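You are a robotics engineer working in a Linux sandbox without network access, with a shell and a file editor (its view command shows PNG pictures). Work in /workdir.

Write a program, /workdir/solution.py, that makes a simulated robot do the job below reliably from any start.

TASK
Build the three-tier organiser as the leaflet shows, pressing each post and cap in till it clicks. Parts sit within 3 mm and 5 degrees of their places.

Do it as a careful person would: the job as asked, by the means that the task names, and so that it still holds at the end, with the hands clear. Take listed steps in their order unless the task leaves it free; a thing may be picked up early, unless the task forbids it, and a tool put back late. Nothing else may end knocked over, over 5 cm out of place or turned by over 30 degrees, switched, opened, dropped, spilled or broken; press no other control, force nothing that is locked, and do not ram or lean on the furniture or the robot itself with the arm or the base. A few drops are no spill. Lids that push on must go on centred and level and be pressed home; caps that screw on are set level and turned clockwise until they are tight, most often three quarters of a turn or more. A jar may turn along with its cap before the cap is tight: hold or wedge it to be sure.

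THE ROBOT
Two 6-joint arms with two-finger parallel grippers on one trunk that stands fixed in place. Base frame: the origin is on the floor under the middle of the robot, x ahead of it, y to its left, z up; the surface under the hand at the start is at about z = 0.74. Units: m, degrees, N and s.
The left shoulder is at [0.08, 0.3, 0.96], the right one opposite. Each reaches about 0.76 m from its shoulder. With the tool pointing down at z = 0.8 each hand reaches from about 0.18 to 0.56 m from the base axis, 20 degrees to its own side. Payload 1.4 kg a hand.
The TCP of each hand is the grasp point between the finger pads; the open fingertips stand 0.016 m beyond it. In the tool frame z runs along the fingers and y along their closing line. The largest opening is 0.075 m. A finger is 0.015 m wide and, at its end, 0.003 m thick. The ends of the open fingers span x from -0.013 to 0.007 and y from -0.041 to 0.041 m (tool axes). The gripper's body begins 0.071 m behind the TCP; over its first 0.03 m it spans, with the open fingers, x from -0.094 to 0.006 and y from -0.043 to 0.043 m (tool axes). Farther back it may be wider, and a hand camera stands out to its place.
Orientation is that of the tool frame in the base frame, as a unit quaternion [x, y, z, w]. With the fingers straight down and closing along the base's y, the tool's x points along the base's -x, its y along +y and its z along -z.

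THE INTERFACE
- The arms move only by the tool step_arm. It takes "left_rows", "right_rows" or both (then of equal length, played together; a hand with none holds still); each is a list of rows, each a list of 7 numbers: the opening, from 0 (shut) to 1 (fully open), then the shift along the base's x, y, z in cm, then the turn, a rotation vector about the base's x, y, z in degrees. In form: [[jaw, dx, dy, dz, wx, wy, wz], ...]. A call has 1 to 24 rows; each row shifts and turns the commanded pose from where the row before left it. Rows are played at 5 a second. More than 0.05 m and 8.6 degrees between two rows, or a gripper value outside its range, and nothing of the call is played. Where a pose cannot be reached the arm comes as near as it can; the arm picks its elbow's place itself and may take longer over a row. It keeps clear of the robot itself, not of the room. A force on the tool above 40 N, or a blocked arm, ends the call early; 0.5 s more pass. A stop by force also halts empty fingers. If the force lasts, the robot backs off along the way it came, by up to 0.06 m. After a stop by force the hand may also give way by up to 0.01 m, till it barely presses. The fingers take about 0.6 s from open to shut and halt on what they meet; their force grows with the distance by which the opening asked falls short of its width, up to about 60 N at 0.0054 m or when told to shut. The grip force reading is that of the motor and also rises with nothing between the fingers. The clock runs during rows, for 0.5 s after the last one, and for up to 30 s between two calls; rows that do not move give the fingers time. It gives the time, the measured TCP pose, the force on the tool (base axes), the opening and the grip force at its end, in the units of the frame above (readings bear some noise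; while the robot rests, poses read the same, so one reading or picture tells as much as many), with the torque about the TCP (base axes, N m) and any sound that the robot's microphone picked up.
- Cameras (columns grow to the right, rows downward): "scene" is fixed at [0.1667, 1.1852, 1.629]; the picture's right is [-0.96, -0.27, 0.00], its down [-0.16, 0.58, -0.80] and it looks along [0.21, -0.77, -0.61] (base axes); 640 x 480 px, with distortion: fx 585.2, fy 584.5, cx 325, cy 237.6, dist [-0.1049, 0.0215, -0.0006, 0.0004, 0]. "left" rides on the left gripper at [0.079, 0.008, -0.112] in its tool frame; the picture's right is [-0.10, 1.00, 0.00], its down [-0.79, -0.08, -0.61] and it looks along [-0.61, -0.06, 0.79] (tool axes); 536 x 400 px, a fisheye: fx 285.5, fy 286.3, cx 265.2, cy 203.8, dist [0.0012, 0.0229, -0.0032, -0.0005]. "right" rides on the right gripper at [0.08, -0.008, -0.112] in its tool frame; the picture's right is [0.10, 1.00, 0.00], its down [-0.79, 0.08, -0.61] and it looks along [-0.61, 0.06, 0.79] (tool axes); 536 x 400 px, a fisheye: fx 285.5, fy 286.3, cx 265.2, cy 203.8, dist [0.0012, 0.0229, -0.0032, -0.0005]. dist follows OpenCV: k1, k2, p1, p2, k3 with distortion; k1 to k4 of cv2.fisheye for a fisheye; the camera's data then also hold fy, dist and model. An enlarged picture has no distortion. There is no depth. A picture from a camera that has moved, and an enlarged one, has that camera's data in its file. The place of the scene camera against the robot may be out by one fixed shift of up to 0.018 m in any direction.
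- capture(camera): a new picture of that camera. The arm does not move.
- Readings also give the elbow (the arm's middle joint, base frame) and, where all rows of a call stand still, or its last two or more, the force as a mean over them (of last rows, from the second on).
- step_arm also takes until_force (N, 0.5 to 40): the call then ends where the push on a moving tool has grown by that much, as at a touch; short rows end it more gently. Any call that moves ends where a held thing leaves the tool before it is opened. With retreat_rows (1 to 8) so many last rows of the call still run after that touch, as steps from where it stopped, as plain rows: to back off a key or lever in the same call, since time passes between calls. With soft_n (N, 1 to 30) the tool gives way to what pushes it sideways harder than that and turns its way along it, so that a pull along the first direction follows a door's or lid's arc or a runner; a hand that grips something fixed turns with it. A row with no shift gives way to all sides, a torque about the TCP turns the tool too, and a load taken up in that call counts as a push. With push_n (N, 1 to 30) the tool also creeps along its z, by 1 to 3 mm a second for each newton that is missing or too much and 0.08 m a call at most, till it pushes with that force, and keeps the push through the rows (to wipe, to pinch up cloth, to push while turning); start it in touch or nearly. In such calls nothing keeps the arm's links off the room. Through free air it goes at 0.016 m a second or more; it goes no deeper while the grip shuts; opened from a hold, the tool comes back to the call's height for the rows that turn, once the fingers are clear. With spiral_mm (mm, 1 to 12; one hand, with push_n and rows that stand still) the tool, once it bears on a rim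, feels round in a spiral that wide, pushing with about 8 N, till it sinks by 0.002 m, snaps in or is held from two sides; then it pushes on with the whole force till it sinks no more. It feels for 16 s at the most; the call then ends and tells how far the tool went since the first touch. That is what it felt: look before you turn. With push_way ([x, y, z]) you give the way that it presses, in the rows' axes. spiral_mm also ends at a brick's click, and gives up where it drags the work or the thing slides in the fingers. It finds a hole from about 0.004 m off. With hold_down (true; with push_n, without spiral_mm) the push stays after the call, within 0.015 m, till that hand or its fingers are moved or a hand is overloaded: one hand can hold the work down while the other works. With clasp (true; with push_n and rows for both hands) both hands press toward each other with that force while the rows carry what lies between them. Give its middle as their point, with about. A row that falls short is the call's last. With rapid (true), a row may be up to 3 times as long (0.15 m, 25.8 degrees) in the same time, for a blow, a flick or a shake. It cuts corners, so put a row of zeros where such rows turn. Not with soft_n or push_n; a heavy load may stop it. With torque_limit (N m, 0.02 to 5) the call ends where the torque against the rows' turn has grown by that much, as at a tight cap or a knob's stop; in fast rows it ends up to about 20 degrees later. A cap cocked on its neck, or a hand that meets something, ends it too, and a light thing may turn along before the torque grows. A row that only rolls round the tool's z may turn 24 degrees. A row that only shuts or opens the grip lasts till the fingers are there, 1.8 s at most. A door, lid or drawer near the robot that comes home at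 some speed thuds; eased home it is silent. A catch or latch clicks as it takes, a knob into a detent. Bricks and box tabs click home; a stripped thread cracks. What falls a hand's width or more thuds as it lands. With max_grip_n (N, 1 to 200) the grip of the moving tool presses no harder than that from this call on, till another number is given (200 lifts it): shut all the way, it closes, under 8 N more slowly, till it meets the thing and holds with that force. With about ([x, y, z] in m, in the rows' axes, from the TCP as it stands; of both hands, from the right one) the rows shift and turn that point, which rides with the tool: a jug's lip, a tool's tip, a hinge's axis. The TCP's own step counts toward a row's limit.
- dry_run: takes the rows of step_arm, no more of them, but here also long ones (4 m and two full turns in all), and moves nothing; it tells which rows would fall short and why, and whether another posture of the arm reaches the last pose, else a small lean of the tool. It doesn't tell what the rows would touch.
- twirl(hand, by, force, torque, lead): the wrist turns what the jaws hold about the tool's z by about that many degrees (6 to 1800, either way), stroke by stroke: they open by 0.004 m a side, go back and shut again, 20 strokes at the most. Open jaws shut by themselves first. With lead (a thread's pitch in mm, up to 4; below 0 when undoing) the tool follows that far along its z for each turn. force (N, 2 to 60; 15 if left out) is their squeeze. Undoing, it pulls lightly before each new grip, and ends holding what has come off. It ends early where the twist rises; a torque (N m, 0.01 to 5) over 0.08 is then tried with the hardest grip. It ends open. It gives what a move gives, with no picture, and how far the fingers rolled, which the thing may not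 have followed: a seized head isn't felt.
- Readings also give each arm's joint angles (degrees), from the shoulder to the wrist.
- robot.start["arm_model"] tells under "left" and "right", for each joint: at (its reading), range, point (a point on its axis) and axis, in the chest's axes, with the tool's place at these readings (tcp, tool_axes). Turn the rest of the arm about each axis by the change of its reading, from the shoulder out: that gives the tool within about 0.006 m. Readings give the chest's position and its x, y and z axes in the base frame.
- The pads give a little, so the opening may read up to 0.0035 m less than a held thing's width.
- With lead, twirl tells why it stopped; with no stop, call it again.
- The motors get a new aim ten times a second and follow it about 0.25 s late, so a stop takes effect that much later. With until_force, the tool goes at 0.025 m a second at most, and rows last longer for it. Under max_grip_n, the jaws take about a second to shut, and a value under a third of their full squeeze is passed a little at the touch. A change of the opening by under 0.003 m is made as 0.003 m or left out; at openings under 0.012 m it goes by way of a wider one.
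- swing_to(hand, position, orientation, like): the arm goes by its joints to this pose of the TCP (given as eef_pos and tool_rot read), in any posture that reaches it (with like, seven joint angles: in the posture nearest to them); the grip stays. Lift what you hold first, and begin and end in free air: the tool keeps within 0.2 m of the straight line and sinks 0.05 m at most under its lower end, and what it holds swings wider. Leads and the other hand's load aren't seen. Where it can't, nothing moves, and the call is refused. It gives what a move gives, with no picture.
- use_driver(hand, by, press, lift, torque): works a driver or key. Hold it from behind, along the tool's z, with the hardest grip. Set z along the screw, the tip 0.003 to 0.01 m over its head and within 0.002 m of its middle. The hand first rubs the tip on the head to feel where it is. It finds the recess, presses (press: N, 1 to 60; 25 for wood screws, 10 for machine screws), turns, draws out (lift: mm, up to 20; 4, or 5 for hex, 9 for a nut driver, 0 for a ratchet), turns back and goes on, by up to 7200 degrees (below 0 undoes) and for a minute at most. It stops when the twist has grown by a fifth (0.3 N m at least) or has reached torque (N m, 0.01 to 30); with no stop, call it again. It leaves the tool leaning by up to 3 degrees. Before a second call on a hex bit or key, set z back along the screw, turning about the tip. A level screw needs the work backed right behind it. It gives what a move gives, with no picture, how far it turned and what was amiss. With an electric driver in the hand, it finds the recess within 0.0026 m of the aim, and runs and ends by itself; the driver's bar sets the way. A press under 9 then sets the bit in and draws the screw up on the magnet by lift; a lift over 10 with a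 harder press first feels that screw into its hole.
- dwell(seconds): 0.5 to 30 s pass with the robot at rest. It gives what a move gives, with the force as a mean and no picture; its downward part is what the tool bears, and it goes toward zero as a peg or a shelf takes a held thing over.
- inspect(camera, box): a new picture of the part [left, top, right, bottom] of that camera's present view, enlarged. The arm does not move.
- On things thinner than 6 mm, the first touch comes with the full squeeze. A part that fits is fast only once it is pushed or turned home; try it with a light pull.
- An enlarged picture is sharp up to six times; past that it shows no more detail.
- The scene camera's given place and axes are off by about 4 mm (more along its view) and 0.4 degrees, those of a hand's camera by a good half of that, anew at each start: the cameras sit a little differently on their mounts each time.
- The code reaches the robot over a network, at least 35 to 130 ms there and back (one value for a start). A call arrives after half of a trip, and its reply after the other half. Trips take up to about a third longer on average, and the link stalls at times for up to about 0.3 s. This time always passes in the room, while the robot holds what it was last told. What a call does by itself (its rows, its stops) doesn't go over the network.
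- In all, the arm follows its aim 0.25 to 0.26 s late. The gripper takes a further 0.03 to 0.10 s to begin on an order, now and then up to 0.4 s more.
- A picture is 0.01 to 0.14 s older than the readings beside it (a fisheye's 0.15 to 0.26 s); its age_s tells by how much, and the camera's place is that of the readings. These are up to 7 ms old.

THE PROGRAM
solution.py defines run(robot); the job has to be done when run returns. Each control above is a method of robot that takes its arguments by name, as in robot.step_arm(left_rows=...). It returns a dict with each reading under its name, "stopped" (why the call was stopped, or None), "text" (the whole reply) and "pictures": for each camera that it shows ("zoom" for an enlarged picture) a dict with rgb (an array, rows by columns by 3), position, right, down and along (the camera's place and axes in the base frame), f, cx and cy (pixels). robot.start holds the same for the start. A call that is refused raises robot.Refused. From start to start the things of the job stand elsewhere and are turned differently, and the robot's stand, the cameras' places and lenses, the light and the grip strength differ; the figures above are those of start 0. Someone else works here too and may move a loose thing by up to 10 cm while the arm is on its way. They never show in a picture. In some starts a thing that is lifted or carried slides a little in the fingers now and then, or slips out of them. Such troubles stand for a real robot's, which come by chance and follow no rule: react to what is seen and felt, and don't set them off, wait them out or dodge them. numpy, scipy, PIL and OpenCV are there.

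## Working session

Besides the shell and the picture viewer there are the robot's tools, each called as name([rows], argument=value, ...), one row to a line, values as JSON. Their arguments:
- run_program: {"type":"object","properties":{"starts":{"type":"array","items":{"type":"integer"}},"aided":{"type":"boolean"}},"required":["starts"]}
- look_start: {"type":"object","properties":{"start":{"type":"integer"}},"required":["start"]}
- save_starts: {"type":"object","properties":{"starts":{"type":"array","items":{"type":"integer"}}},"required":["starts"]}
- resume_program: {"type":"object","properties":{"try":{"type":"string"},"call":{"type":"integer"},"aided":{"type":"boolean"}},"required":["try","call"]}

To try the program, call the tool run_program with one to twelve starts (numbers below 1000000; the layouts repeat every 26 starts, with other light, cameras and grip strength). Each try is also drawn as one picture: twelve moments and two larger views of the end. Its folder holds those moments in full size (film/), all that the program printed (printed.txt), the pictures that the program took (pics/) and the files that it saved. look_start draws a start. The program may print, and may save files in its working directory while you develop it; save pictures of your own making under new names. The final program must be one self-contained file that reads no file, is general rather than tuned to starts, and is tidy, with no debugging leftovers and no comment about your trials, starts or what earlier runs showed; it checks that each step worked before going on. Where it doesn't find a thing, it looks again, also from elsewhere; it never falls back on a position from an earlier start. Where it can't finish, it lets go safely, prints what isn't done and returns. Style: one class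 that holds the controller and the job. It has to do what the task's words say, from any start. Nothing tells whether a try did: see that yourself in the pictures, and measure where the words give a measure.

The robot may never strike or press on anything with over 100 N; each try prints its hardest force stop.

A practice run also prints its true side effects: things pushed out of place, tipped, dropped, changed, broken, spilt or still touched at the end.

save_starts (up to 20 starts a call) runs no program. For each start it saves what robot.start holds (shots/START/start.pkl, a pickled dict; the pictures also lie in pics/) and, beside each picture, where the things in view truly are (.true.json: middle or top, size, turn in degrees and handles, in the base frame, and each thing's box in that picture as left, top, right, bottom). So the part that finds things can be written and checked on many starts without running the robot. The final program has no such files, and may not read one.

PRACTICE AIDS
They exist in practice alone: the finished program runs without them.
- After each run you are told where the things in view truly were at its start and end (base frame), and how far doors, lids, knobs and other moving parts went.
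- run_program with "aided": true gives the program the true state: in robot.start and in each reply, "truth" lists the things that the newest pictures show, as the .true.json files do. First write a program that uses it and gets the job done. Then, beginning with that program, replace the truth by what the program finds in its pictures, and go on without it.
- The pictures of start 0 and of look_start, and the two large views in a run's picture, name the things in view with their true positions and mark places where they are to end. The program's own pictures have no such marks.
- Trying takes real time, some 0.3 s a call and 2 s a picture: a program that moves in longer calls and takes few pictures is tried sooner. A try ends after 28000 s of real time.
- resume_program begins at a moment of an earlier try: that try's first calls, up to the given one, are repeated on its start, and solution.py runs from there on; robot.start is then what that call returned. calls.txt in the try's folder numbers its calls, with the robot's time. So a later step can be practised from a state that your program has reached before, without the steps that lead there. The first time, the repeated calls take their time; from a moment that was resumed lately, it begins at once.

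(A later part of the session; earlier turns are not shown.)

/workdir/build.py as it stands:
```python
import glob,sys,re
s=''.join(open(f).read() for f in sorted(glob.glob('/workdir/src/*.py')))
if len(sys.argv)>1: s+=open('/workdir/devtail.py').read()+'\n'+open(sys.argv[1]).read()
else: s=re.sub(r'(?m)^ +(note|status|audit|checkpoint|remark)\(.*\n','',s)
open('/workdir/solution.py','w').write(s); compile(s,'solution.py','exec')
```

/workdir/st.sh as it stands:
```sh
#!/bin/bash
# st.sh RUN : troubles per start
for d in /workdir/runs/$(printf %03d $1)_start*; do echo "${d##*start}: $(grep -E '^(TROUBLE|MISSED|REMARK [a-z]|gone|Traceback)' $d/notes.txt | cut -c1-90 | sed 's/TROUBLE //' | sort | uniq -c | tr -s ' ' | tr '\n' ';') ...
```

run_program(starts=[1016,2004,2030,2021,2026,2012,2007,2020,2027,2003,2022,2017], aided=false)

```text
start 1016: the program ran to its end; ended at 1056 s after 688 calls; force stops 0; side effects: none; picture: runs/034_start1016/film.png
truly, at the start (base frame, m): small cream tray middle [0.536, 0.083, 0.759], turned 8.0 degrees; small green tray middle [0.581, 0.305, 0.755], turned -172.0 degrees; small blue tray middle [0.565, -0.24, 0.755], turned -85.0 degrees; long post middle [0.414, 0.368, 0.8], turned -92.0 degrees; long post middle [0.413, 0.32, 0.8], turned -92.0 degrees; long post middle [0.411, 0.272, 0.8], turned -92.0 degrees; long post middle [0.409, 0.224, 0.8], turned -92.0 degrees; short post middle [0.38, -0.044, 0.75], turned -66.0 degrees; short post middle [0.475, -0.439, 0.75], turned 8.0 degrees; short post middle [0.355, -0.35, 0.75], turned -66.0 degrees; short post middle [0.689, 0.021, 0.75], turned -121.0 degrees; post cap middle [0.342, 0.388, 0.753], turned 15.0 degrees; post cap middle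 [0.56, 0.435, 0.753], turned 134.0 degrees; post cap middle [0.652, -0.063, 0.753], turned -169.0 degrees; post cap middle [0.35, -0.14, 0.753], turned -31.0 degrees; post holder middle [0.413, 0.344, 0.75], turned -92.0 degrees
truly, at the end (base frame, m): small cream tray middle [0.412, 0.018, 0.759], turned -89.0 degrees; small green tray middle [0.412, 0.017, 0.873], turned 91.0 degrees; small blue tray middle [0.412, 0.017, 0.958], turned -89.0 degrees; long post middle [0.358, -0.071, 0.817], turned 16.0 degrees; long post middle [0.468, -0.07, 0.817], turned -109.0 degrees; long post middle [0.466, 0.106, 0.817], turned -129.0 degrees; long post middle [0.356, 0.105, 0.817], turned -119.0 degrees; short post middle [0.356, 0.105, 0.915], turned -90.0 degrees; short post middle [0.358, -0.071, 0.915], turned -115.0 degrees; short post middle [0.468, -0.07, 0.915], turned 135.0 degrees; short post middle [0.466, 0.106, 0.915], turned 149.0 degrees; post cap middle [0.356, 0.105, 0.975], turned -30.0 degrees; post cap middle [0.466, 0.106, 0.975], turned 89.0 degrees; post cap middle [0.469, -0.07, 0.975], turned 166.0 degrees; post cap middle [0.359, -0.071, 0.975], turned -66.0 degrees; post holder middle [0.414, 0.344, 0.75], turned -92.0 degrees
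The organiser is built; all posts and caps clicked.
real 923 1513 troubles 2 missed 0

start 2004: the program ran to its end; ended at 981 s after 631 calls; force stops 0; side effects: none; picture: runs/034_start2004/film.png
truly, at the start (base frame, m): small cream tray middle [0.536, 0.083, 0.759], turned 8.0 degrees; small green tray middle [0.581, 0.305, 0.755], turned -172.0 degrees; small blue tray middle [0.565, -0.24, 0.755], turned -85.0 degrees; long post middle [0.414, 0.368, 0.8], turned -92.0 degrees; long post middle [0.413, 0.32, 0.8], turned -92.0 degrees; long post middle [0.411, 0.272, 0.8], turned -92.0 degrees; long post middle [0.409, 0.224, 0.8], turned -92.0 degrees; short post middle [0.38, -0.044, 0.75], turned -66.0 degrees; short post middle [0.475, -0.439, 0.75], turned 8.0 degrees; short post middle [0.355, -0.35, 0.75], turned -66.0 degrees; short post middle [0.689, 0.021, 0.75], turned -121.0 degrees; post cap middle [0.342, 0.388, 0.753], turned 15.0 degrees; post cap middle [0.56, 0.435, 0.753], turned 134.0 degrees; post cap middle [0.652, -0.063, 0.753], turned -169.0 degrees; post cap middle [0.35, -0.14, 0.753], turned -31.0 degrees; post holder middle [0.413, 0.344, 0.75], turned -92.0 degrees
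truly, at the end (base frame, m): small cream tray middle [0.411, 0.018, 0.759], turned -90.0 degrees; small green tray middle [0.411, 0.018, 0.873], turned 90.0 degrees; small blue tray middle [0.41, 0.018, 0.958], turned -90.0 degrees; long post middle [0.356, -0.071, 0.817], turned 15.0 degrees; long post middle [0.466, -0.07, 0.817], turned -110.0 degrees; long post middle [0.465, 0.106, 0.817], turned -129.0 degrees; long post middle [0.355, 0.105, 0.817], turned -119.0 degrees; short post middle [0.355, 0.106, 0.915], turned -90.0 degrees; short post middle [0.356, -0.07, 0.915], turned 145.0 degrees; short post middle [0.466, -0.07, 0.915], turned 134.0 degrees; short post middle [0.465, 0.106, 0.915], turned 104.0 degrees; post cap middle [0.355, 0.105, 0.975], turned -32.0 degrees; post cap middle [0.465, 0.106, 0.975], turned 89.0 degrees; post cap middle [0.466, -0.07, 0.975], turned 165.0 degrees; post cap middle [0.356, -0.071, 0.975], turned -59.0 degrees; post holder middle [0.413, 0.344, 0.75], turned -92.0 degrees
The organiser is built; all posts and caps clicked.
real 862 1379 troubles 1 missed 0

start 2030: the program ran to its end; ended at 1011 s after 661 calls; force stops 0; side effects: none; picture: runs/034_start2030/film.png
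truly, at the start (base frame, m): small cream tray middle [0.536, 0.083, 0.759], turned 8.0 degrees; small green tray middle [0.581, 0.305, 0.755], turned -172.0 degrees; small blue tray middle [0.565, -0.24, 0.755], turned -85.0 degrees; long post middle [0.414, 0.368, 0.8], turned -92.0 degrees; long post middle [0.413, 0.32, 0.8], turned -92.0 degrees; long post middle [0.411, 0.272, 0.8], turned -92.0 degrees; long post middle [0.409, 0.224, 0.8], turned -92.0 degrees; short post middle [0.38, -0.044, 0.75], turned -66.0 degrees; short post middle [0.475, -0.439, 0.75], turned 8.0 degrees; short post middle [0.355, -0.35, 0.75], turned -66.0 degrees; short post middle [0.689, 0.021, 0.75], turned -121.0 degrees; post cap middle [0.342, 0.388, 0.753], turned 15.0 degrees; post cap middle [0.56, 0.435, 0.753], turned 134.0 degrees; post cap middle [0.652, -0.063, 0.753], turned -169.0 degrees; post cap middle [0.35, -0.14, 0.753], turned -31.0 degrees; post holder middle [0.413, 0.344, 0.75], turned -92.0 degrees
truly, at the end (base frame, m): small cream tray middle [0.413, 0.018, 0.759], turned -90.0 degrees; small green tray middle [0.413, 0.018, 0.873], turned 90.0 degrees; small blue tray middle [0.413, 0.018, 0.958], turned -90.0 degrees; long post middle [0.358, -0.07, 0.817], turned 15.0 degrees; long post middle [0.468, -0.07, 0.817], turned -110.0 degrees; long post middle [0.467, 0.106, 0.817], turned -129.0 degrees; long post middle [0.357, 0.106, 0.817], turned -118.0 degrees; short post middle [0.358, 0.106, 0.915], turned -180.0 degrees; short post middle [0.358, -0.07, 0.915], turned 144.0 degrees; short post middle [0.468, -0.07, 0.915], turned 128.0 degrees; short post middle [0.468, 0.106, 0.915], turned 86.0 degrees; post cap middle [0.358, 0.106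, 0.975], turned -30.0 degrees; post cap middle [0.468, 0.106, 0.975], turned 88.0 degrees; post cap middle [0.469, -0.07, 0.975], turned 165.0 degrees; post cap middle [0.359, -0.07, 0.975], turned -60.0 degrees; post holder middle [0.413, 0.344, 0.75], turned -92.0 degrees
The organiser is built; all posts and caps clicked.
real 896 1439 troubles 1 missed 0

start 2021: the program ran to its end; ended at 1029 s after 678 calls; force stops 0; side effects: none; picture: runs/034_start2021/film.png
truly, at the start (base frame, m): small cream tray middle [0.49, -0.07, 0.759], turned -90.0 degrees; small green tray middle [0.549, 0.183, 0.755], turned 54.0 degrees; small blue tray middle [0.699, -0.27, 0.755], turned -171.0 degrees; long post middle [0.387, 0.247, 0.8], turned -88.0 degrees; long post middle [0.388, 0.199, 0.8], turned -88.0 degrees; long post middle [0.39, 0.151, 0.8], turned -88.0 degrees; long post middle [0.391, 0.103, 0.8], turned -88.0 degrees; short post middle [0.524, -0.354, 0.75], turned -152.0 degrees; short post middle [0.628, -0.046, 0.75], turned 137.0 degrees; short post middle [0.577, -0.439, 0.75], turned 71.0 degrees; short post middle [0.351, -0.155, 0.75], turned -154.0 degrees; post cap middle [0.32, 0.223, 0.753], turned -70.0 degrees; post cap middle [0.556, 0.351, 0.753], turned -179.0 degrees; post cap middle [0.506, -0.236, 0.753], turned -88.0 degrees; post cap middle [0.323, -0.431, 0.753], turned 92.0 degrees; post holder middle [0.388, 0.223, 0.75], turned -88.0 degrees
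truly, at the end (base frame, m): small cream tray middle [0.385, -0.028, 0.759], turned -90.0 degrees; small green tray middle [0.385, -0.028, 0.873], turned -90.0 degrees; small blue tray middle [0.385, -0.029, 0.958], turned -90.0 degrees; long post middle [0.33, 0.06, 0.817], turned 56.0 degrees; long post middle [0.44, 0.06, 0.817], turned 64.0 degrees; long post middle [0.33, -0.116, 0.817], turned -97.0 degrees; long post middle [0.44, -0.116, 0.817], turned -79.0 degrees; short post middle [0.44, -0.116, 0.915], turned -126.0 degrees; short post middle [0.44, 0.06, 0.915], turned -87.0 degrees; short post middle [0.33, -0.117, 0.915], turned -83.0 degrees; short post middle [0.33, 0.059, 0.915], turned -159.0 degrees; post cap middle [0.439, 0.059, 0.975], turned -125.0 degrees; post cap middle [0.329, 0.059, 0.975], turned 136.0 degrees; post cap middle [0.33, -0.117, 0.975], turned -59.0 degrees; post cap middle [0.44, -0.117, 0.975], turned 146.0 degrees; post holder middle [0.38, -0.37, 0.75], turned -90.0 degrees
The organiser is built; all posts and caps clicked.
real 936 1543 troubles 0 missed 0

start 2026: the program ran to its end; ended at 1038 s after 654 calls; force stops 0; side effects: none; picture: runs/034_start2026/film.png
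truly, at the start (base frame, m): small cream tray middle [0.523, -0.008, 0.759], turned -25.0 degrees; small green tray middle [0.641, 0.264, 0.755], turned 142.0 degrees; small blue tray middle [0.783, -0.251, 0.755], turned -9.0 degrees; long post middle [0.454, 0.355, 0.8], turned -95.0 degrees; long post middle [0.45, 0.307, 0.8], turned -95.0 degrees; long post middle [0.447, 0.259, 0.8], turned -95.0 degrees; long post middle [0.443, 0.211, 0.8], turned -95.0 degrees; short post middle [0.365, -0.262, 0.75], turned -101.0 degrees; short post middle [0.522, -0.216, 0.75], turned -109.0 degrees; short post middle [0.39, -0.549, 0.75], turned -105.0 degrees; short post middle [0.522, -0.504, 0.75], turned 168.0 degrees; post cap middle [0.367, 0.082, 0.753], turned -54.0 degrees; post cap middle [0.663, 0.44, 0.753], turned 147.0 degrees; post cap middle [0.387, -0.179, 0.753], turned 144.0 degrees; post cap middle [0.574, -0.302, 0.753], turned 30.0 degrees; post holder middle [0.43, -0.32, 0.75], turned -90.0 degrees
truly, at the end (base frame, m): small cream tray middle [0.419, 0.001, 0.759], turned 91.0 degrees; small green tray middle [0.419, 0.001, 0.873], turned 91.0 degrees; small blue tray middle [0.419, 0.0, 0.958], turned 91.0 degrees; long post middle [0.365, -0.088, 0.817], turned 6.0 degrees; long post middle [0.475, -0.086, 0.817], turned -120.0 degrees; long post middle [0.472, 0.09, 0.817], turned -121.0 degrees; long post middle [0.362, 0.088, 0.817], turned -111.0 degrees; short post middle [0.475, -0.087, 0.915], turned -81.0 degrees; short post middle [0.472, 0.089, 0.915], turned -68.0 degrees; short post middle [0.365, -0.088, 0.915], turned -71.0 degrees; short post middle [0.362, 0.088, 0.915], turned -16.0 degrees; post cap middle [0.475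, -0.087, 0.975], turned -79.0 degrees; post cap middle [0.473, 0.089, 0.975], turned 121.0 degrees; post cap middle [0.363, 0.088, 0.975], turned -161.0 degrees; post cap middle [0.365, -0.088, 0.975], turned 68.0 degrees; post holder middle [0.43, -0.32, 0.75], turned -90.0 degrees
The organiser is built; all posts and caps clicked.
real 928 1417 troubles 0 missed 0

start 2012: the program ran to its end; ended at 1219 s after 762 calls; force stops 0; side effects: none; picture: runs/034_start2012/film.png
truly, at the start (base frame, m): small cream tray middle [0.616, -0.111, 0.759], turned -15.0 degrees; small green tray middle [0.525, 0.224, 0.755], turned 88.0 degrees; small blue tray middle [0.75, -0.341, 0.755], turned -167.0 degrees; long post middle [0.343, 0.288, 0.8], turned -78.0 degrees; long post middle [0.353, 0.241, 0.8], turned -78.0 degrees; long post middle [0.363, 0.194, 0.8], turned -78.0 degrees; long post middle [0.373, 0.148, 0.8], turned -78.0 degrees; short post middle [0.381, -0.101, 0.75], turned 161.0 degrees; short post middle [0.636, -0.27, 0.75], turned 60.0 degrees; short post middle [0.299, -0.127, 0.75], turned 72.0 degrees; short post middle [0.315, -0.358, 0.75], turned -165.0 degrees; post cap middle [0.463, -0.056, 0.753], turned -79.0 degrees; post cap middle [0.424, 0.274, 0.753], turned -174.0 degrees; post cap middle [0.371, -0.565, 0.753], turned 145.0 degrees; post cap middle [0.507, -0.255, 0.753], turned 64.0 degrees; post holder middle [0.348, 0.265, 0.75], turned -78.0 degrees
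truly, at the end (base frame, m): small cream tray middle [0.352, 0.0, 0.759], turned -90.0 degrees; small green tray middle [0.351, 0.0, 0.873], turned 90.0 degrees; small blue tray middle [0.351, 0.0, 0.958], turned -90.0 degrees; long post middle [0.297, 0.088, 0.817], turned 74.0 degrees; long post middle [0.407, 0.088, 0.817], turned 85.0 degrees; long post middle [0.296, -0.088, 0.817], turned -104.0 degrees; long post middle [0.406, -0.088, 0.817], turned -77.0 degrees; short post middle [0.297, 0.088, 0.915], turned -4.0 degrees; short post middle [0.406, -0.088, 0.915], turned -27.0 degrees; short post middle [0.296, -0.088, 0.915], turned -18.0 degrees; short post middle [0.407, 0.088, 0.915], turned -78.0 degrees; post cap middle [0.296, -0.087, 0.975], turned -60.0 degrees; post cap middle [0.407, 0.088, 0.975], turned 159.0 degrees; post cap middle [0.297, 0.089, 0.975], turned -117.0 degrees; post cap middle [0.406, -0.088, 0.975], turned 92.0 degrees; post holder middle [0.369, -0.389, 0.75], turned -71.0 degrees
The organiser is built; all posts and caps clicked.
real 1009 1832 troubles 3 missed 0

start 2007: the program ran to its end; ended at 1002 s after 664 calls; force stops 0; side effects: none; picture: runs/034_start2007/film.png
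truly, at the start (base frame, m): small cream tray middle [0.478, 0.035, 0.759], turned -51.0 degrees; small green tray middle [0.611, 0.283, 0.755], turned -109.0 degrees; small blue tray middle [0.733, -0.195, 0.755], turned 101.0 degrees; long post middle [0.387, 0.355, 0.8], turned -97.0 degrees; long post middle [0.38, 0.307, 0.8], turned -97.0 degrees; long post middle [0.374, 0.26, 0.8], turned -97.0 degrees; long post middle [0.368, 0.212, 0.8], turned -97.0 degrees; short post middle [0.323, -0.039, 0.75], turned -111.0 degrees; short post middle [0.427, -0.371, 0.75], turned -22.0 degrees; short post middle [0.582, -0.197, 0.75], turned -68.0 degrees; short post middle [0.324, -0.464, 0.75], turned 164.0 degrees; post cap middle [0.432, 0.527, 0.753], turned 30.0 degrees; post cap middle [0.463, 0.414, 0.753], turned -83.0 degrees; post cap middle [0.475, -0.149, 0.753], turned -14.0 degrees; post cap middle [0.38, -0.127, 0.753], turned -49.0 degrees; post holder middle [0.38, -0.32, 0.75], turned -90.0 degrees
truly, at the end (base frame, m): small cream tray middle [0.39, 0.03, 0.759], turned -90.0 degrees; small green tray middle [0.389, 0.03, 0.873], turned 90.0 degrees; small blue tray middle [0.389, 0.029, 0.958], turned -90.0 degrees; long post middle [0.445, 0.118, 0.817], turned -123.0 degrees; long post middle [0.335, -0.058, 0.817], turned -144.0 degrees; long post middle [0.445, -0.058, 0.817], turned -96.0 degrees; long post middle [0.335, 0.118, 0.817], turned -116.0 degrees; short post middle [0.335, 0.118, 0.915], turned 180.0 degrees; short post middle [0.444, -0.058, 0.915], turned -64.0 degrees; short post middle [0.334, -0.058, 0.915], turned -64.0 degrees; short post middle [0.445, 0.118, 0.915], turned -96.0 degrees; post cap middle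 [0.445, 0.117, 0.975], turned -85.0 degrees; post cap middle [0.335, 0.117, 0.975], turned -138.0 degrees; post cap middle [0.334, -0.059, 0.975], turned 4.0 degrees; post cap middle [0.444, -0.059, 0.975], turned -49.0 degrees; post holder middle [0.38, -0.32, 0.75], turned -90.0 degrees
The organiser is built; all posts and caps clicked.
real 914 1529 troubles 0 missed 0

start 2020: the program ran to its end; ended at 1046 s after 696 calls; force stops 0; side effects: none; picture: runs/034_start2020/film.png
truly, at the start (base frame, m): small cream tray middle [0.596, -0.004, 0.759], turned 113.0 degrees; small green tray middle [0.572, 0.291, 0.755], turned 144.0 degrees; small blue tray middle [0.563, -0.247, 0.755], turned 81.0 degrees; long post middle [0.38, 0.304, 0.8], turned -90.0 degrees; long post middle [0.38, 0.256, 0.8], turned -90.0 degrees; long post middle [0.38, 0.208, 0.8], turned -90.0 degrees; long post middle [0.38, 0.16, 0.8], turned -90.0 degrees; short post middle [0.429, -0.025, 0.75], turned -137.0 degrees; short post middle [0.459, -0.428, 0.75], turned -98.0 degrees; short post middle [0.387, -0.531, 0.75], turned 165.0 degrees; short post middle [0.423, -0.116, 0.75], turned -56.0 degrees; post cap middle [0.318, 0.259, 0.753], turned -71.0 degrees; post cap middle [0.426, 0.323, 0.753], turned -90.0 degrees; post cap middle [0.641, -0.411, 0.753], turned 47.0 degrees; post cap middle [0.463, -0.266, 0.753], turned 134.0 degrees; post holder middle [0.38, -0.32, 0.75], turned -90.0 degrees
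truly, at the end (base frame, m): small cream tray middle [0.38, 0.002, 0.759], turned 90.0 degrees; small green tray middle [0.38, 0.002, 0.873], turned 90.0 degrees; small blue tray middle [0.38, 0.001, 0.958], turned 90.0 degrees; long post middle [0.325, 0.09, 0.817], turned 55.0 degrees; long post middle [0.435, 0.09, 0.817], turned -95.0 degrees; long post middle [0.325, -0.086, 0.817], turned -117.0 degrees; long post middle [0.435, -0.086, 0.817], turned -90.0 degrees; short post middle [0.435, 0.09, 0.915], turned 62.0 degrees; short post middle [0.325, -0.086, 0.915], turned -75.0 degrees; short post middle [0.435, -0.086, 0.915], turned -81.0 degrees; short post middle [0.325, 0.09, 0.915], turned 84.0 degrees; post cap middle [0.324, 0.089, 0.975], turned -52.0 degrees; post cap middle [0.434, 0.09, 0.975], turned -118.0 degrees; post cap middle [0.325, -0.087, 0.975], turned 91.0 degrees; post cap middle [0.435, -0.086, 0.975], turned -83.0 degrees; post holder middle [0.38, -0.32, 0.75], turned -90.0 degrees
The organiser is built; all posts and caps clicked.
real 919 1513 troubles 0 missed 0

start 2027: the program ran to its end; ended at 1156 s after 715 calls; force stops 0; side effects: none; picture: runs/034_start2027/film.png
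truly, at the start (base frame, m): small cream tray middle [0.601, -0.097, 0.759], turned 86.0 degrees; small green tray middle [0.593, 0.157, 0.755], turned 178.0 degrees; small blue tray middle [0.608, -0.499, 0.755], turned -73.0 degrees; long post middle [0.413, 0.261, 0.8], turned -81.0 degrees; long post middle [0.421, 0.213, 0.8], turned -81.0 degrees; long post middle [0.428, 0.166, 0.8], turned -81.0 degrees; long post middle [0.436, 0.119, 0.8], turned -81.0 degrees; short post middle [0.434, -0.096, 0.75], turned 18.0 degrees; short post middle [0.357, -0.009, 0.75], turned 102.0 degrees; short post middle [0.415, -0.548, 0.75], turned 60.0 degrees; short post middle [0.33, -0.221, 0.75], turned 122.0 degrees; post cap middle [0.33, 0.33, 0.753], turned 149.0 degrees; post cap middle [0.482, 0.029, 0.753], turned -178.0 degrees; post cap middle [0.527, -0.164, 0.753], turned 143.0 degrees; post cap middle [0.477, -0.222, 0.753], turned -27.0 degrees; post holder middle [0.393, -0.347, 0.75], turned -91.0 degrees
truly, at the end (base frame, m): small cream tray middle [0.386, -0.029, 0.759], turned 90.0 degrees; small green tray middle [0.386, -0.029, 0.873], turned 90.0 degrees; small blue tray middle [0.385, -0.029, 0.958], turned 90.0 degrees; long post middle [0.331, 0.06, 0.817], turned 72.0 degrees; long post middle [0.441, 0.059, 0.817], turned 80.0 degrees; long post middle [0.331, -0.116, 0.817], turned -108.0 degrees; long post middle [0.441, -0.117, 0.817], turned -72.0 degrees; short post middle [0.44, -0.117, 0.915], turned -126.0 degrees; short post middle [0.33, -0.116, 0.915], turned -108.0 degrees; short post middle [0.331, 0.059, 0.915], turned -54.0 degrees; short post middle [0.441, 0.059, 0.915], turned -27.0 degrees; post cap middle [0.331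, 0.06, 0.975], turned 94.0 degrees; post cap middle [0.441, 0.059, 0.975], turned -179.0 degrees; post cap middle [0.33, -0.116, 0.975], turned -4.0 degrees; post cap middle [0.44, -0.117, 0.975], turned 154.0 degrees; post holder middle [0.393, -0.347, 0.75], turned -91.0 degrees
The organiser is built; all posts and caps clicked.
real 985 1585 troubles 0 missed 0

start 2003: the program ran to its end; ended at 982 s after 643 calls; force stops 0; side effects: none; picture: runs/034_start2003/film.png
truly, at the start (base frame, m): small cream tray middle [0.527, 0.002, 0.759], turned 177.0 degrees; small green tray middle [0.533, 0.299, 0.755], turned 68.0 degrees; small blue tray middle [0.551, -0.377, 0.755], turned -89.0 degrees; long post middle [0.282, 0.243, 0.8], turned -87.0 degrees; long post middle [0.284, 0.195, 0.8], turned -87.0 degrees; long post middle [0.286, 0.147, 0.8], turned -87.0 degrees; long post middle [0.288, 0.099, 0.8], turned -87.0 degrees; short post middle [0.606, -0.217, 0.75], turned 78.0 degrees; short post middle [0.406, -0.496, 0.75], turned 143.0 degrees; short post middle [0.271, -0.264, 0.75], turned 64.0 degrees; short post middle [0.353, -0.148, 0.75], turned -144.0 degrees; post cap middle [0.391, 0.1, 0.753], turned -104.0 degrees; post cap middle [0.347, 0.319, 0.753], turned -162.0 degrees; post cap middle [0.392, -0.4, 0.753], turned 167.0 degrees; post cap middle [0.503, -0.22, 0.753], turned -2.0 degrees; post holder middle [0.33, -0.37, 0.75], turned -90.0 degrees
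truly, at the end (base frame, m): small cream tray middle [0.366, -0.018, 0.759], turned -135.0 degrees; small green tray middle [0.366, -0.018, 0.873], turned 45.0 degrees; small blue tray middle [0.366, -0.018, 0.958], turned 45.0 degrees; long post middle [0.39, 0.083, 0.817], turned 84.0 degrees; long post middle [0.264, -0.04, 0.817], turned -104.0 degrees; long post middle [0.467, 0.005, 0.817], turned 84.0 degrees; long post middle [0.342, -0.119, 0.817], turned -79.0 degrees; short post middle [0.342, -0.119, 0.915], turned -61.0 degrees; short post middle [0.265, -0.04, 0.915], turned -126.0 degrees; short post middle [0.467, 0.005, 0.915], turned -61.0 degrees; short post middle [0.39, 0.083, 0.915], turned -150.0 degrees; post cap middle [0.39, 0.083, 0.975], turned -104.0 degrees; post cap middle [0.468, 0.005, 0.975], turned 106.0 degrees; post cap middle [0.342, -0.119, 0.975], turned -147.0 degrees; post cap middle [0.265, -0.041, 0.975], turned 43.0 degrees; post holder middle [0.33, -0.37, 0.75], turned -90.0 degrees
The organiser is built; all posts and caps clicked.
real 887 1411 troubles 0 missed 0

start 2022: the program ran to its end; ended at 1051 s after 668 calls; force stops 0; side effects: none; picture: runs/034_start2022/film.png
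truly, at the start (base frame, m): small cream tray middle [0.654, 0.056, 0.759], turned 19.0 degrees; small green tray middle [0.631, 0.337, 0.755], turned -16.0 degrees; small blue tray middle [0.743, -0.253, 0.755], turned 2.0 degrees; long post middle [0.464, 0.281, 0.8], turned -90.0 degrees; long post middle [0.464, 0.233, 0.8], turned -90.0 degrees; long post middle [0.464, 0.185, 0.8], turned -90.0 degrees; long post middle [0.463, 0.137, 0.8], turned -90.0 degrees; short post middle [0.391, -0.248, 0.749], turned -109.0 degrees; short post middle [0.626, -0.108, 0.75], turned -65.0 degrees; short post middle [0.432, -0.325, 0.75], turned 93.0 degrees; short post middle [0.388, -0.406, 0.75], turned -135.0 degrees; post cap middle [0.484, 0.475, 0.753], turned 39.0 degrees; post cap middle [0.396, 0.283, 0.753], turned -178.0 degrees; post cap middle [0.402, -0.31, 0.753], turned 107.0 degrees; post cap middle [0.562, -0.492, 0.753], turned -57.0 degrees; post holder middle [0.464, 0.257, 0.75], turned -90.0 degrees
truly, at the end (base frame, m): small cream tray middle [0.451, 0.006, 0.759], turned -89.0 degrees; small green tray middle [0.451, 0.006, 0.873], turned -89.0 degrees; small blue tray middle [0.451, 0.006, 0.958], turned -89.0 degrees; long post middle [0.394, 0.093, 0.817], turned 54.0 degrees; long post middle [0.504, 0.094, 0.817], turned 64.0 degrees; long post middle [0.397, -0.083, 0.817], turned 30.0 degrees; long post middle [0.507, -0.082, 0.817], turned -134.0 degrees; short post middle [0.397, -0.083, 0.915], turned 121.0 degrees; short post middle [0.507, -0.082, 0.915], turned 151.0 degrees; short post middle [0.395, 0.093, 0.915], turned 116.0 degrees; short post middle [0.505, 0.094, 0.915], turned -174.0 degrees; post cap middle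 [0.395, 0.093, 0.975], turned -7.0 degrees; post cap middle [0.505, 0.094, 0.975], turned 166.0 degrees; post cap middle [0.398, -0.083, 0.975], turned 136.0 degrees; post cap middle [0.508, -0.082, 0.975], turned -24.0 degrees; post holder middle [0.48, -0.27, 0.75], turned -90.0 degrees
The organiser is built; all posts and caps clicked.
real 946 1466 troubles 0 missed 0

start 2017: the program ran to its end; ended at 1144 s after 704 calls; force stops 0; side effects: none; picture: runs/034_start2017/film.png
truly, at the start (base frame, m): small cream tray middle [0.637, -0.141, 0.759], turned -53.0 degrees; small green tray middle [0.557, 0.322, 0.755], turned -44.0 degrees; small blue tray middle [0.613, -0.472, 0.755], turned -118.0 degrees; long post middle [0.366, 0.211, 0.8], turned -85.0 degrees; long post middle [0.37, 0.163, 0.8], turned -85.0 degrees; long post middle [0.374, 0.115, 0.8], turned -85.0 degrees; long post middle [0.378, 0.067, 0.8], turned -85.0 degrees; short post middle [0.493, -0.208, 0.75], turned -93.0 degrees; short post middle [0.439, -0.6, 0.75], turned 104.0 degrees; short post middle [0.288, -0.201, 0.75], turned -103.0 degrees; short post middle [0.416, -0.181, 0.75], turned -169.0 degrees; post cap middle [0.461, 0.001, 0.753], turned -90.0 degrees; post cap middle [0.411, -0.109, 0.753], turned -23.0 degrees; post cap middle [0.369, -0.623, 0.753], turned -129.0 degrees; post cap middle [0.304, -0.35, 0.753], turned -48.0 degrees; post holder middle [0.38, -0.42, 0.75], turned -90.0 degrees
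truly, at the end (base frame, m): small cream tray middle [0.392, -0.044, 0.759], turned 0.0 degrees; small green tray middle [0.391, -0.043, 0.873], turned 0.0 degrees; small blue tray middle [0.391, -0.043, 0.958], turned -180.0 degrees; long post middle [0.304, -0.099, 0.817], turned -112.0 degrees; long post middle [0.479, 0.012, 0.817], turned -75.0 degrees; long post middle [0.48, -0.098, 0.817], turned 41.0 degrees; long post middle [0.303, 0.011, 0.817], turned -57.0 degrees; short post middle [0.479, -0.098, 0.915], turned -94.0 degrees; short post middle [0.479, 0.012, 0.915], turned -162.0 degrees; short post middle [0.303, 0.012, 0.915], turned -56.0 degrees; short post middle [0.303, -0.098, 0.915], turned -90.0 degrees; post cap middle [0.303, 0.012, 0.975], turned -73.0 degrees; post cap middle [0.303, -0.098, 0.975], turned -6.0 degrees; post cap middle [0.479, -0.097, 0.975], turned -56.0 degrees; post cap middle [0.479, 0.013, 0.975], turned -74.0 degrees; post holder middle [0.38, -0.42, 0.75], turned -90.0 degrees
The organiser is built; all posts and caps clicked.
real 966 1611 troubles 1 missed 0
```

```bash
cd /workdir && python3 build.py && cp solution.py old/final_034.py && ./st.sh 034 && wc solution.py
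```

```text
29:  1 the fingers did not get round the short post; 1 the short post is not where it was; searches 1 moves 21
30:  searches 0 moves 16
31:  1 the organiser is not where it was; searches 1 moves 20
32:  3 gone cap [0.49 0.41 0.75]; 8 gone cap [0.49 0.42 0.75]; 14 the organiser is not where it was; 1 the short post is not where it was; searches 21 moves 30
33:  searches 0 moves 16
34:  12 MISSED; 2 the long post does not go into its seat; searches 0 moves 19
35:  1 REMARK recalibrating right; 1 the blue tray is not where it was; searches 1 moves 19
36:  2 MISSED; 1 there is no way to take a short post; searches 1 moves 20
37:  searches 3 moves 19
43:  1 the organiser is not where it was; searches 1 moves 18
47:  1 the left arm was held up (stopped in row 7 (left hand): the held thing left the to; searches 1 moves 20
51:  searches 0 moves 21
  2364  14564 121744 solution.py
```

View /workdir/runs/034_start2004/film.png

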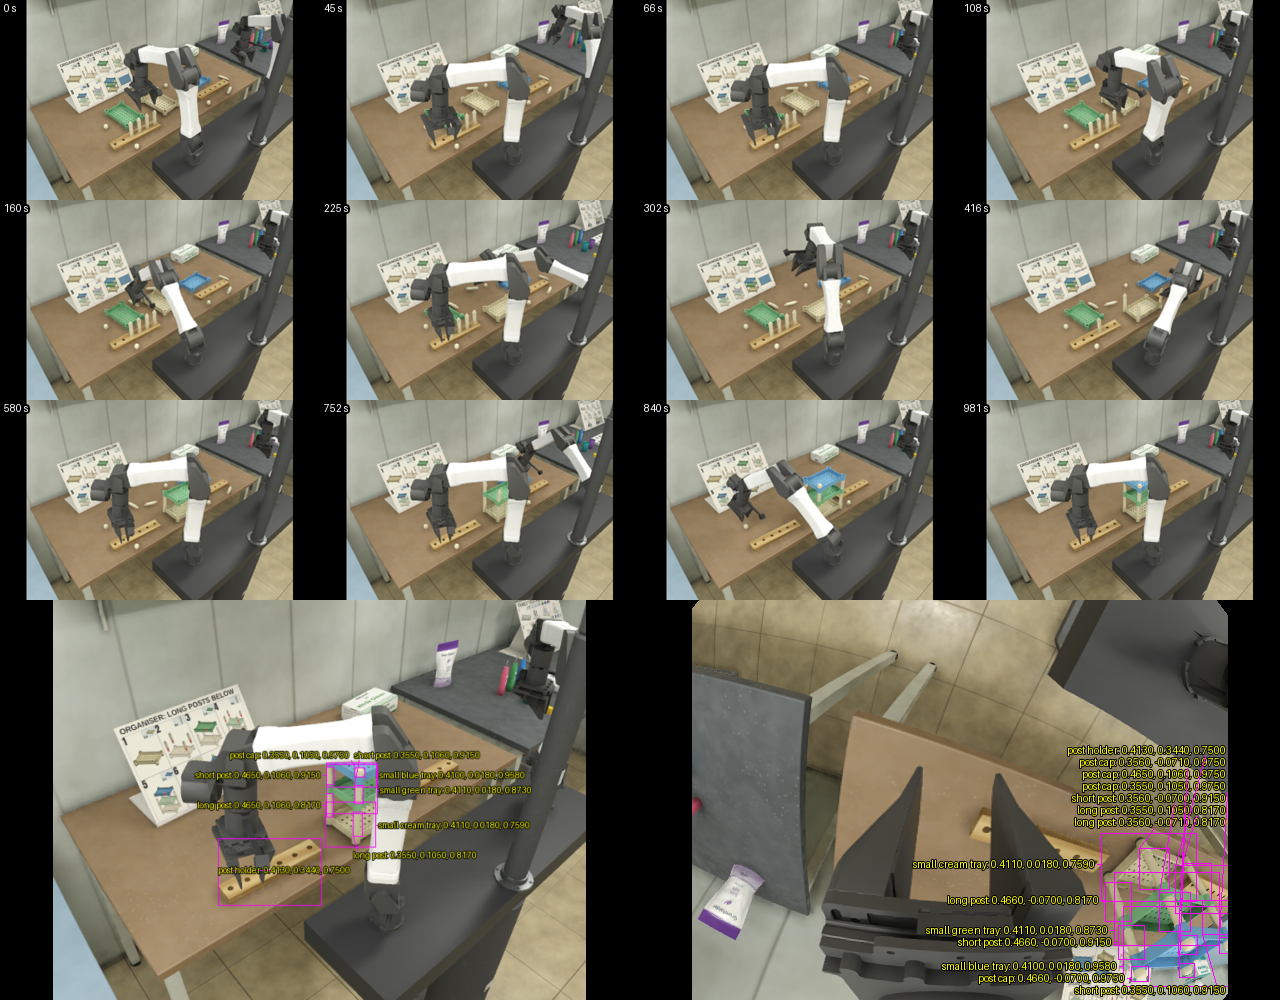

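```bash
cd /workdir && ./st.sh 34; for s in 1016 2004 2012 2017; do echo == $s; grep -n -B4 -A2 "TROUBLE" runs/034_start$s/notes.txt | cut -c1-220; done
```

```text
1016:  2 the short post is not where it was; searches 2 moves 19
2003:  searches 0 moves 18
2004:  1 the short post is not where it was; searches 1 moves 17
2007:  searches 0 moves 18
2012:  2 the right arm was held up (stopped in row 7 (right hand): the held thing left the ; 1 there is no way to take a short post; searches 3 moves 22
2017:  1 the green tray is not where it was; searches 1 moves 20
2020:  searches 0 moves 19
2021:  searches 0 moves 18
2022:  searches 0 moves 18
2026:  searches 0 moves 18
2027:  searches 0 moves 21
2030:  1 the short post is not where it was; searches 1 moves 17
== 1016
62-width 0.0175 59.1
63-load short 0.36 31 [-1.82  0.62  0.06] [0.19 0.23 0.46]
64-load short 0.38 33 [-1.65  0.51 -0.33] [-0.34  0.86 -0.16]
65-relocate short lying 0.17 0 0.17 27 [-6.38  0.61  1.74]
66:TROUBLE the short post is not where it was
67-[ck 169 t=263] long
68-search ['short'] left [-10.89  41.44  70.51  80.57  66.18  63.63]
--
168-17.0 p [351.4  94.5 928.1] F [-1.6  1.4 18.8] heard: snap
169-[ck 412 t=642] short
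170-move BUILD short right cost 1.1 beta 48 pick [-26.  34. 124. -13.  67. -28.] place [ 62.  28. 101.  60. 135. -79.]
171-relocate short lying 0.05 0 0.05 8 [-12.79  -0.87  -0.45]
172:TROUBLE the short post is not where it was
173-[ck 417 t=654] short
174-search ['short'] right [-17.44  25.92  64.48  67.11  92.38 -97.59]
== 2004
65-width 0.0174 59.0
66-load short 0.4 40 [-1.67  1.62 -0.01] [-0.47  0.82  0.49]
67-load short 0.42 45 [ 1.96  1.52 -4.89] [-0.34  2.    0.59]
68-relocate short lying 0.27 0 0.27 43 [8.15 6.72 1.05]
69:TROUBLE the short post is not where it was
70-[ck 149 t=252] long
71-search ['short'] left [ 28.14  28.71  59.99  79.83 105.17 -69.54]
== 2012
50-relocate short lying 0.81 0 0.81 143 [ 0.01  0.18 -0.16]
51-settled [-1.53 -0.54 -0.62]
52-width 0.0184 55.6
53-REMARK 113 stopped in row 7 (right hand): the held thing left the tool; the commanded pose is now the measured one
54:TROUBLE the right arm was held up (stopped in row 7 (right hand): the held thing left the tool; the commanded pose is now the measured one)
55-[ck 115 t=221] long
56-search ['short'] right [ 4.55 48.81 55.09 78.17 57.74 85.07]
--
78-sight cream 0.78 469 [ 0.06 -0.37 -0.03]
79-settled [-0.22 -0.18  0.09]
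80-width 0.0025 56.3
81-REMARK 184 stopped in row 7 (right hand): the held thing left the tool; the commanded pose is now the measured one
82:TROUBLE the right arm was held up (stopped in row 7 (right hand): the held thing left the tool; the commanded pose is now the measured one)
83-[ck 186 t=350] long
84-search ['cream'] right [ 12.28  40.24  63.09  67.33 100.61  47.43]
--
214-height [1.13] [0.46 0.05]
215-9.0 p [306.6  81.5 930. ] F [ 2.2  0.8 10.8]
216-13.0 p [306.6  81.2 928. ] F [-0.2  0.5 14.2] heard: snap
217-[ck 495 t=796] short
218:TROUBLE there is no way to take a short post
219-[ck 495 t=796] short
220-search ['short'] right [ -5.92   9.18  89.53  70.77 107.45 -89.17]
== 2017
127-17.0 p [ 478.3 -106.8  834.3] F [-0.9  1.  18.1] heard: snap
128-[ck 288 t=488] green
129-move BUILD green left cost 0.8 beta -24 pick [ -8.  65.  54.  47.  73. -48.] place [ 44.  30.  88.  45. 108.  45.]
130-sight green 0.42 271 [-15.21 -44.24   0.4 ]
131:TROUBLE the green tray is not where it was
132-[ck 293 t=502] green
133-search ['green'] left [ 27.36  19.6   79.04  70.74 115.02 -83.73]
```

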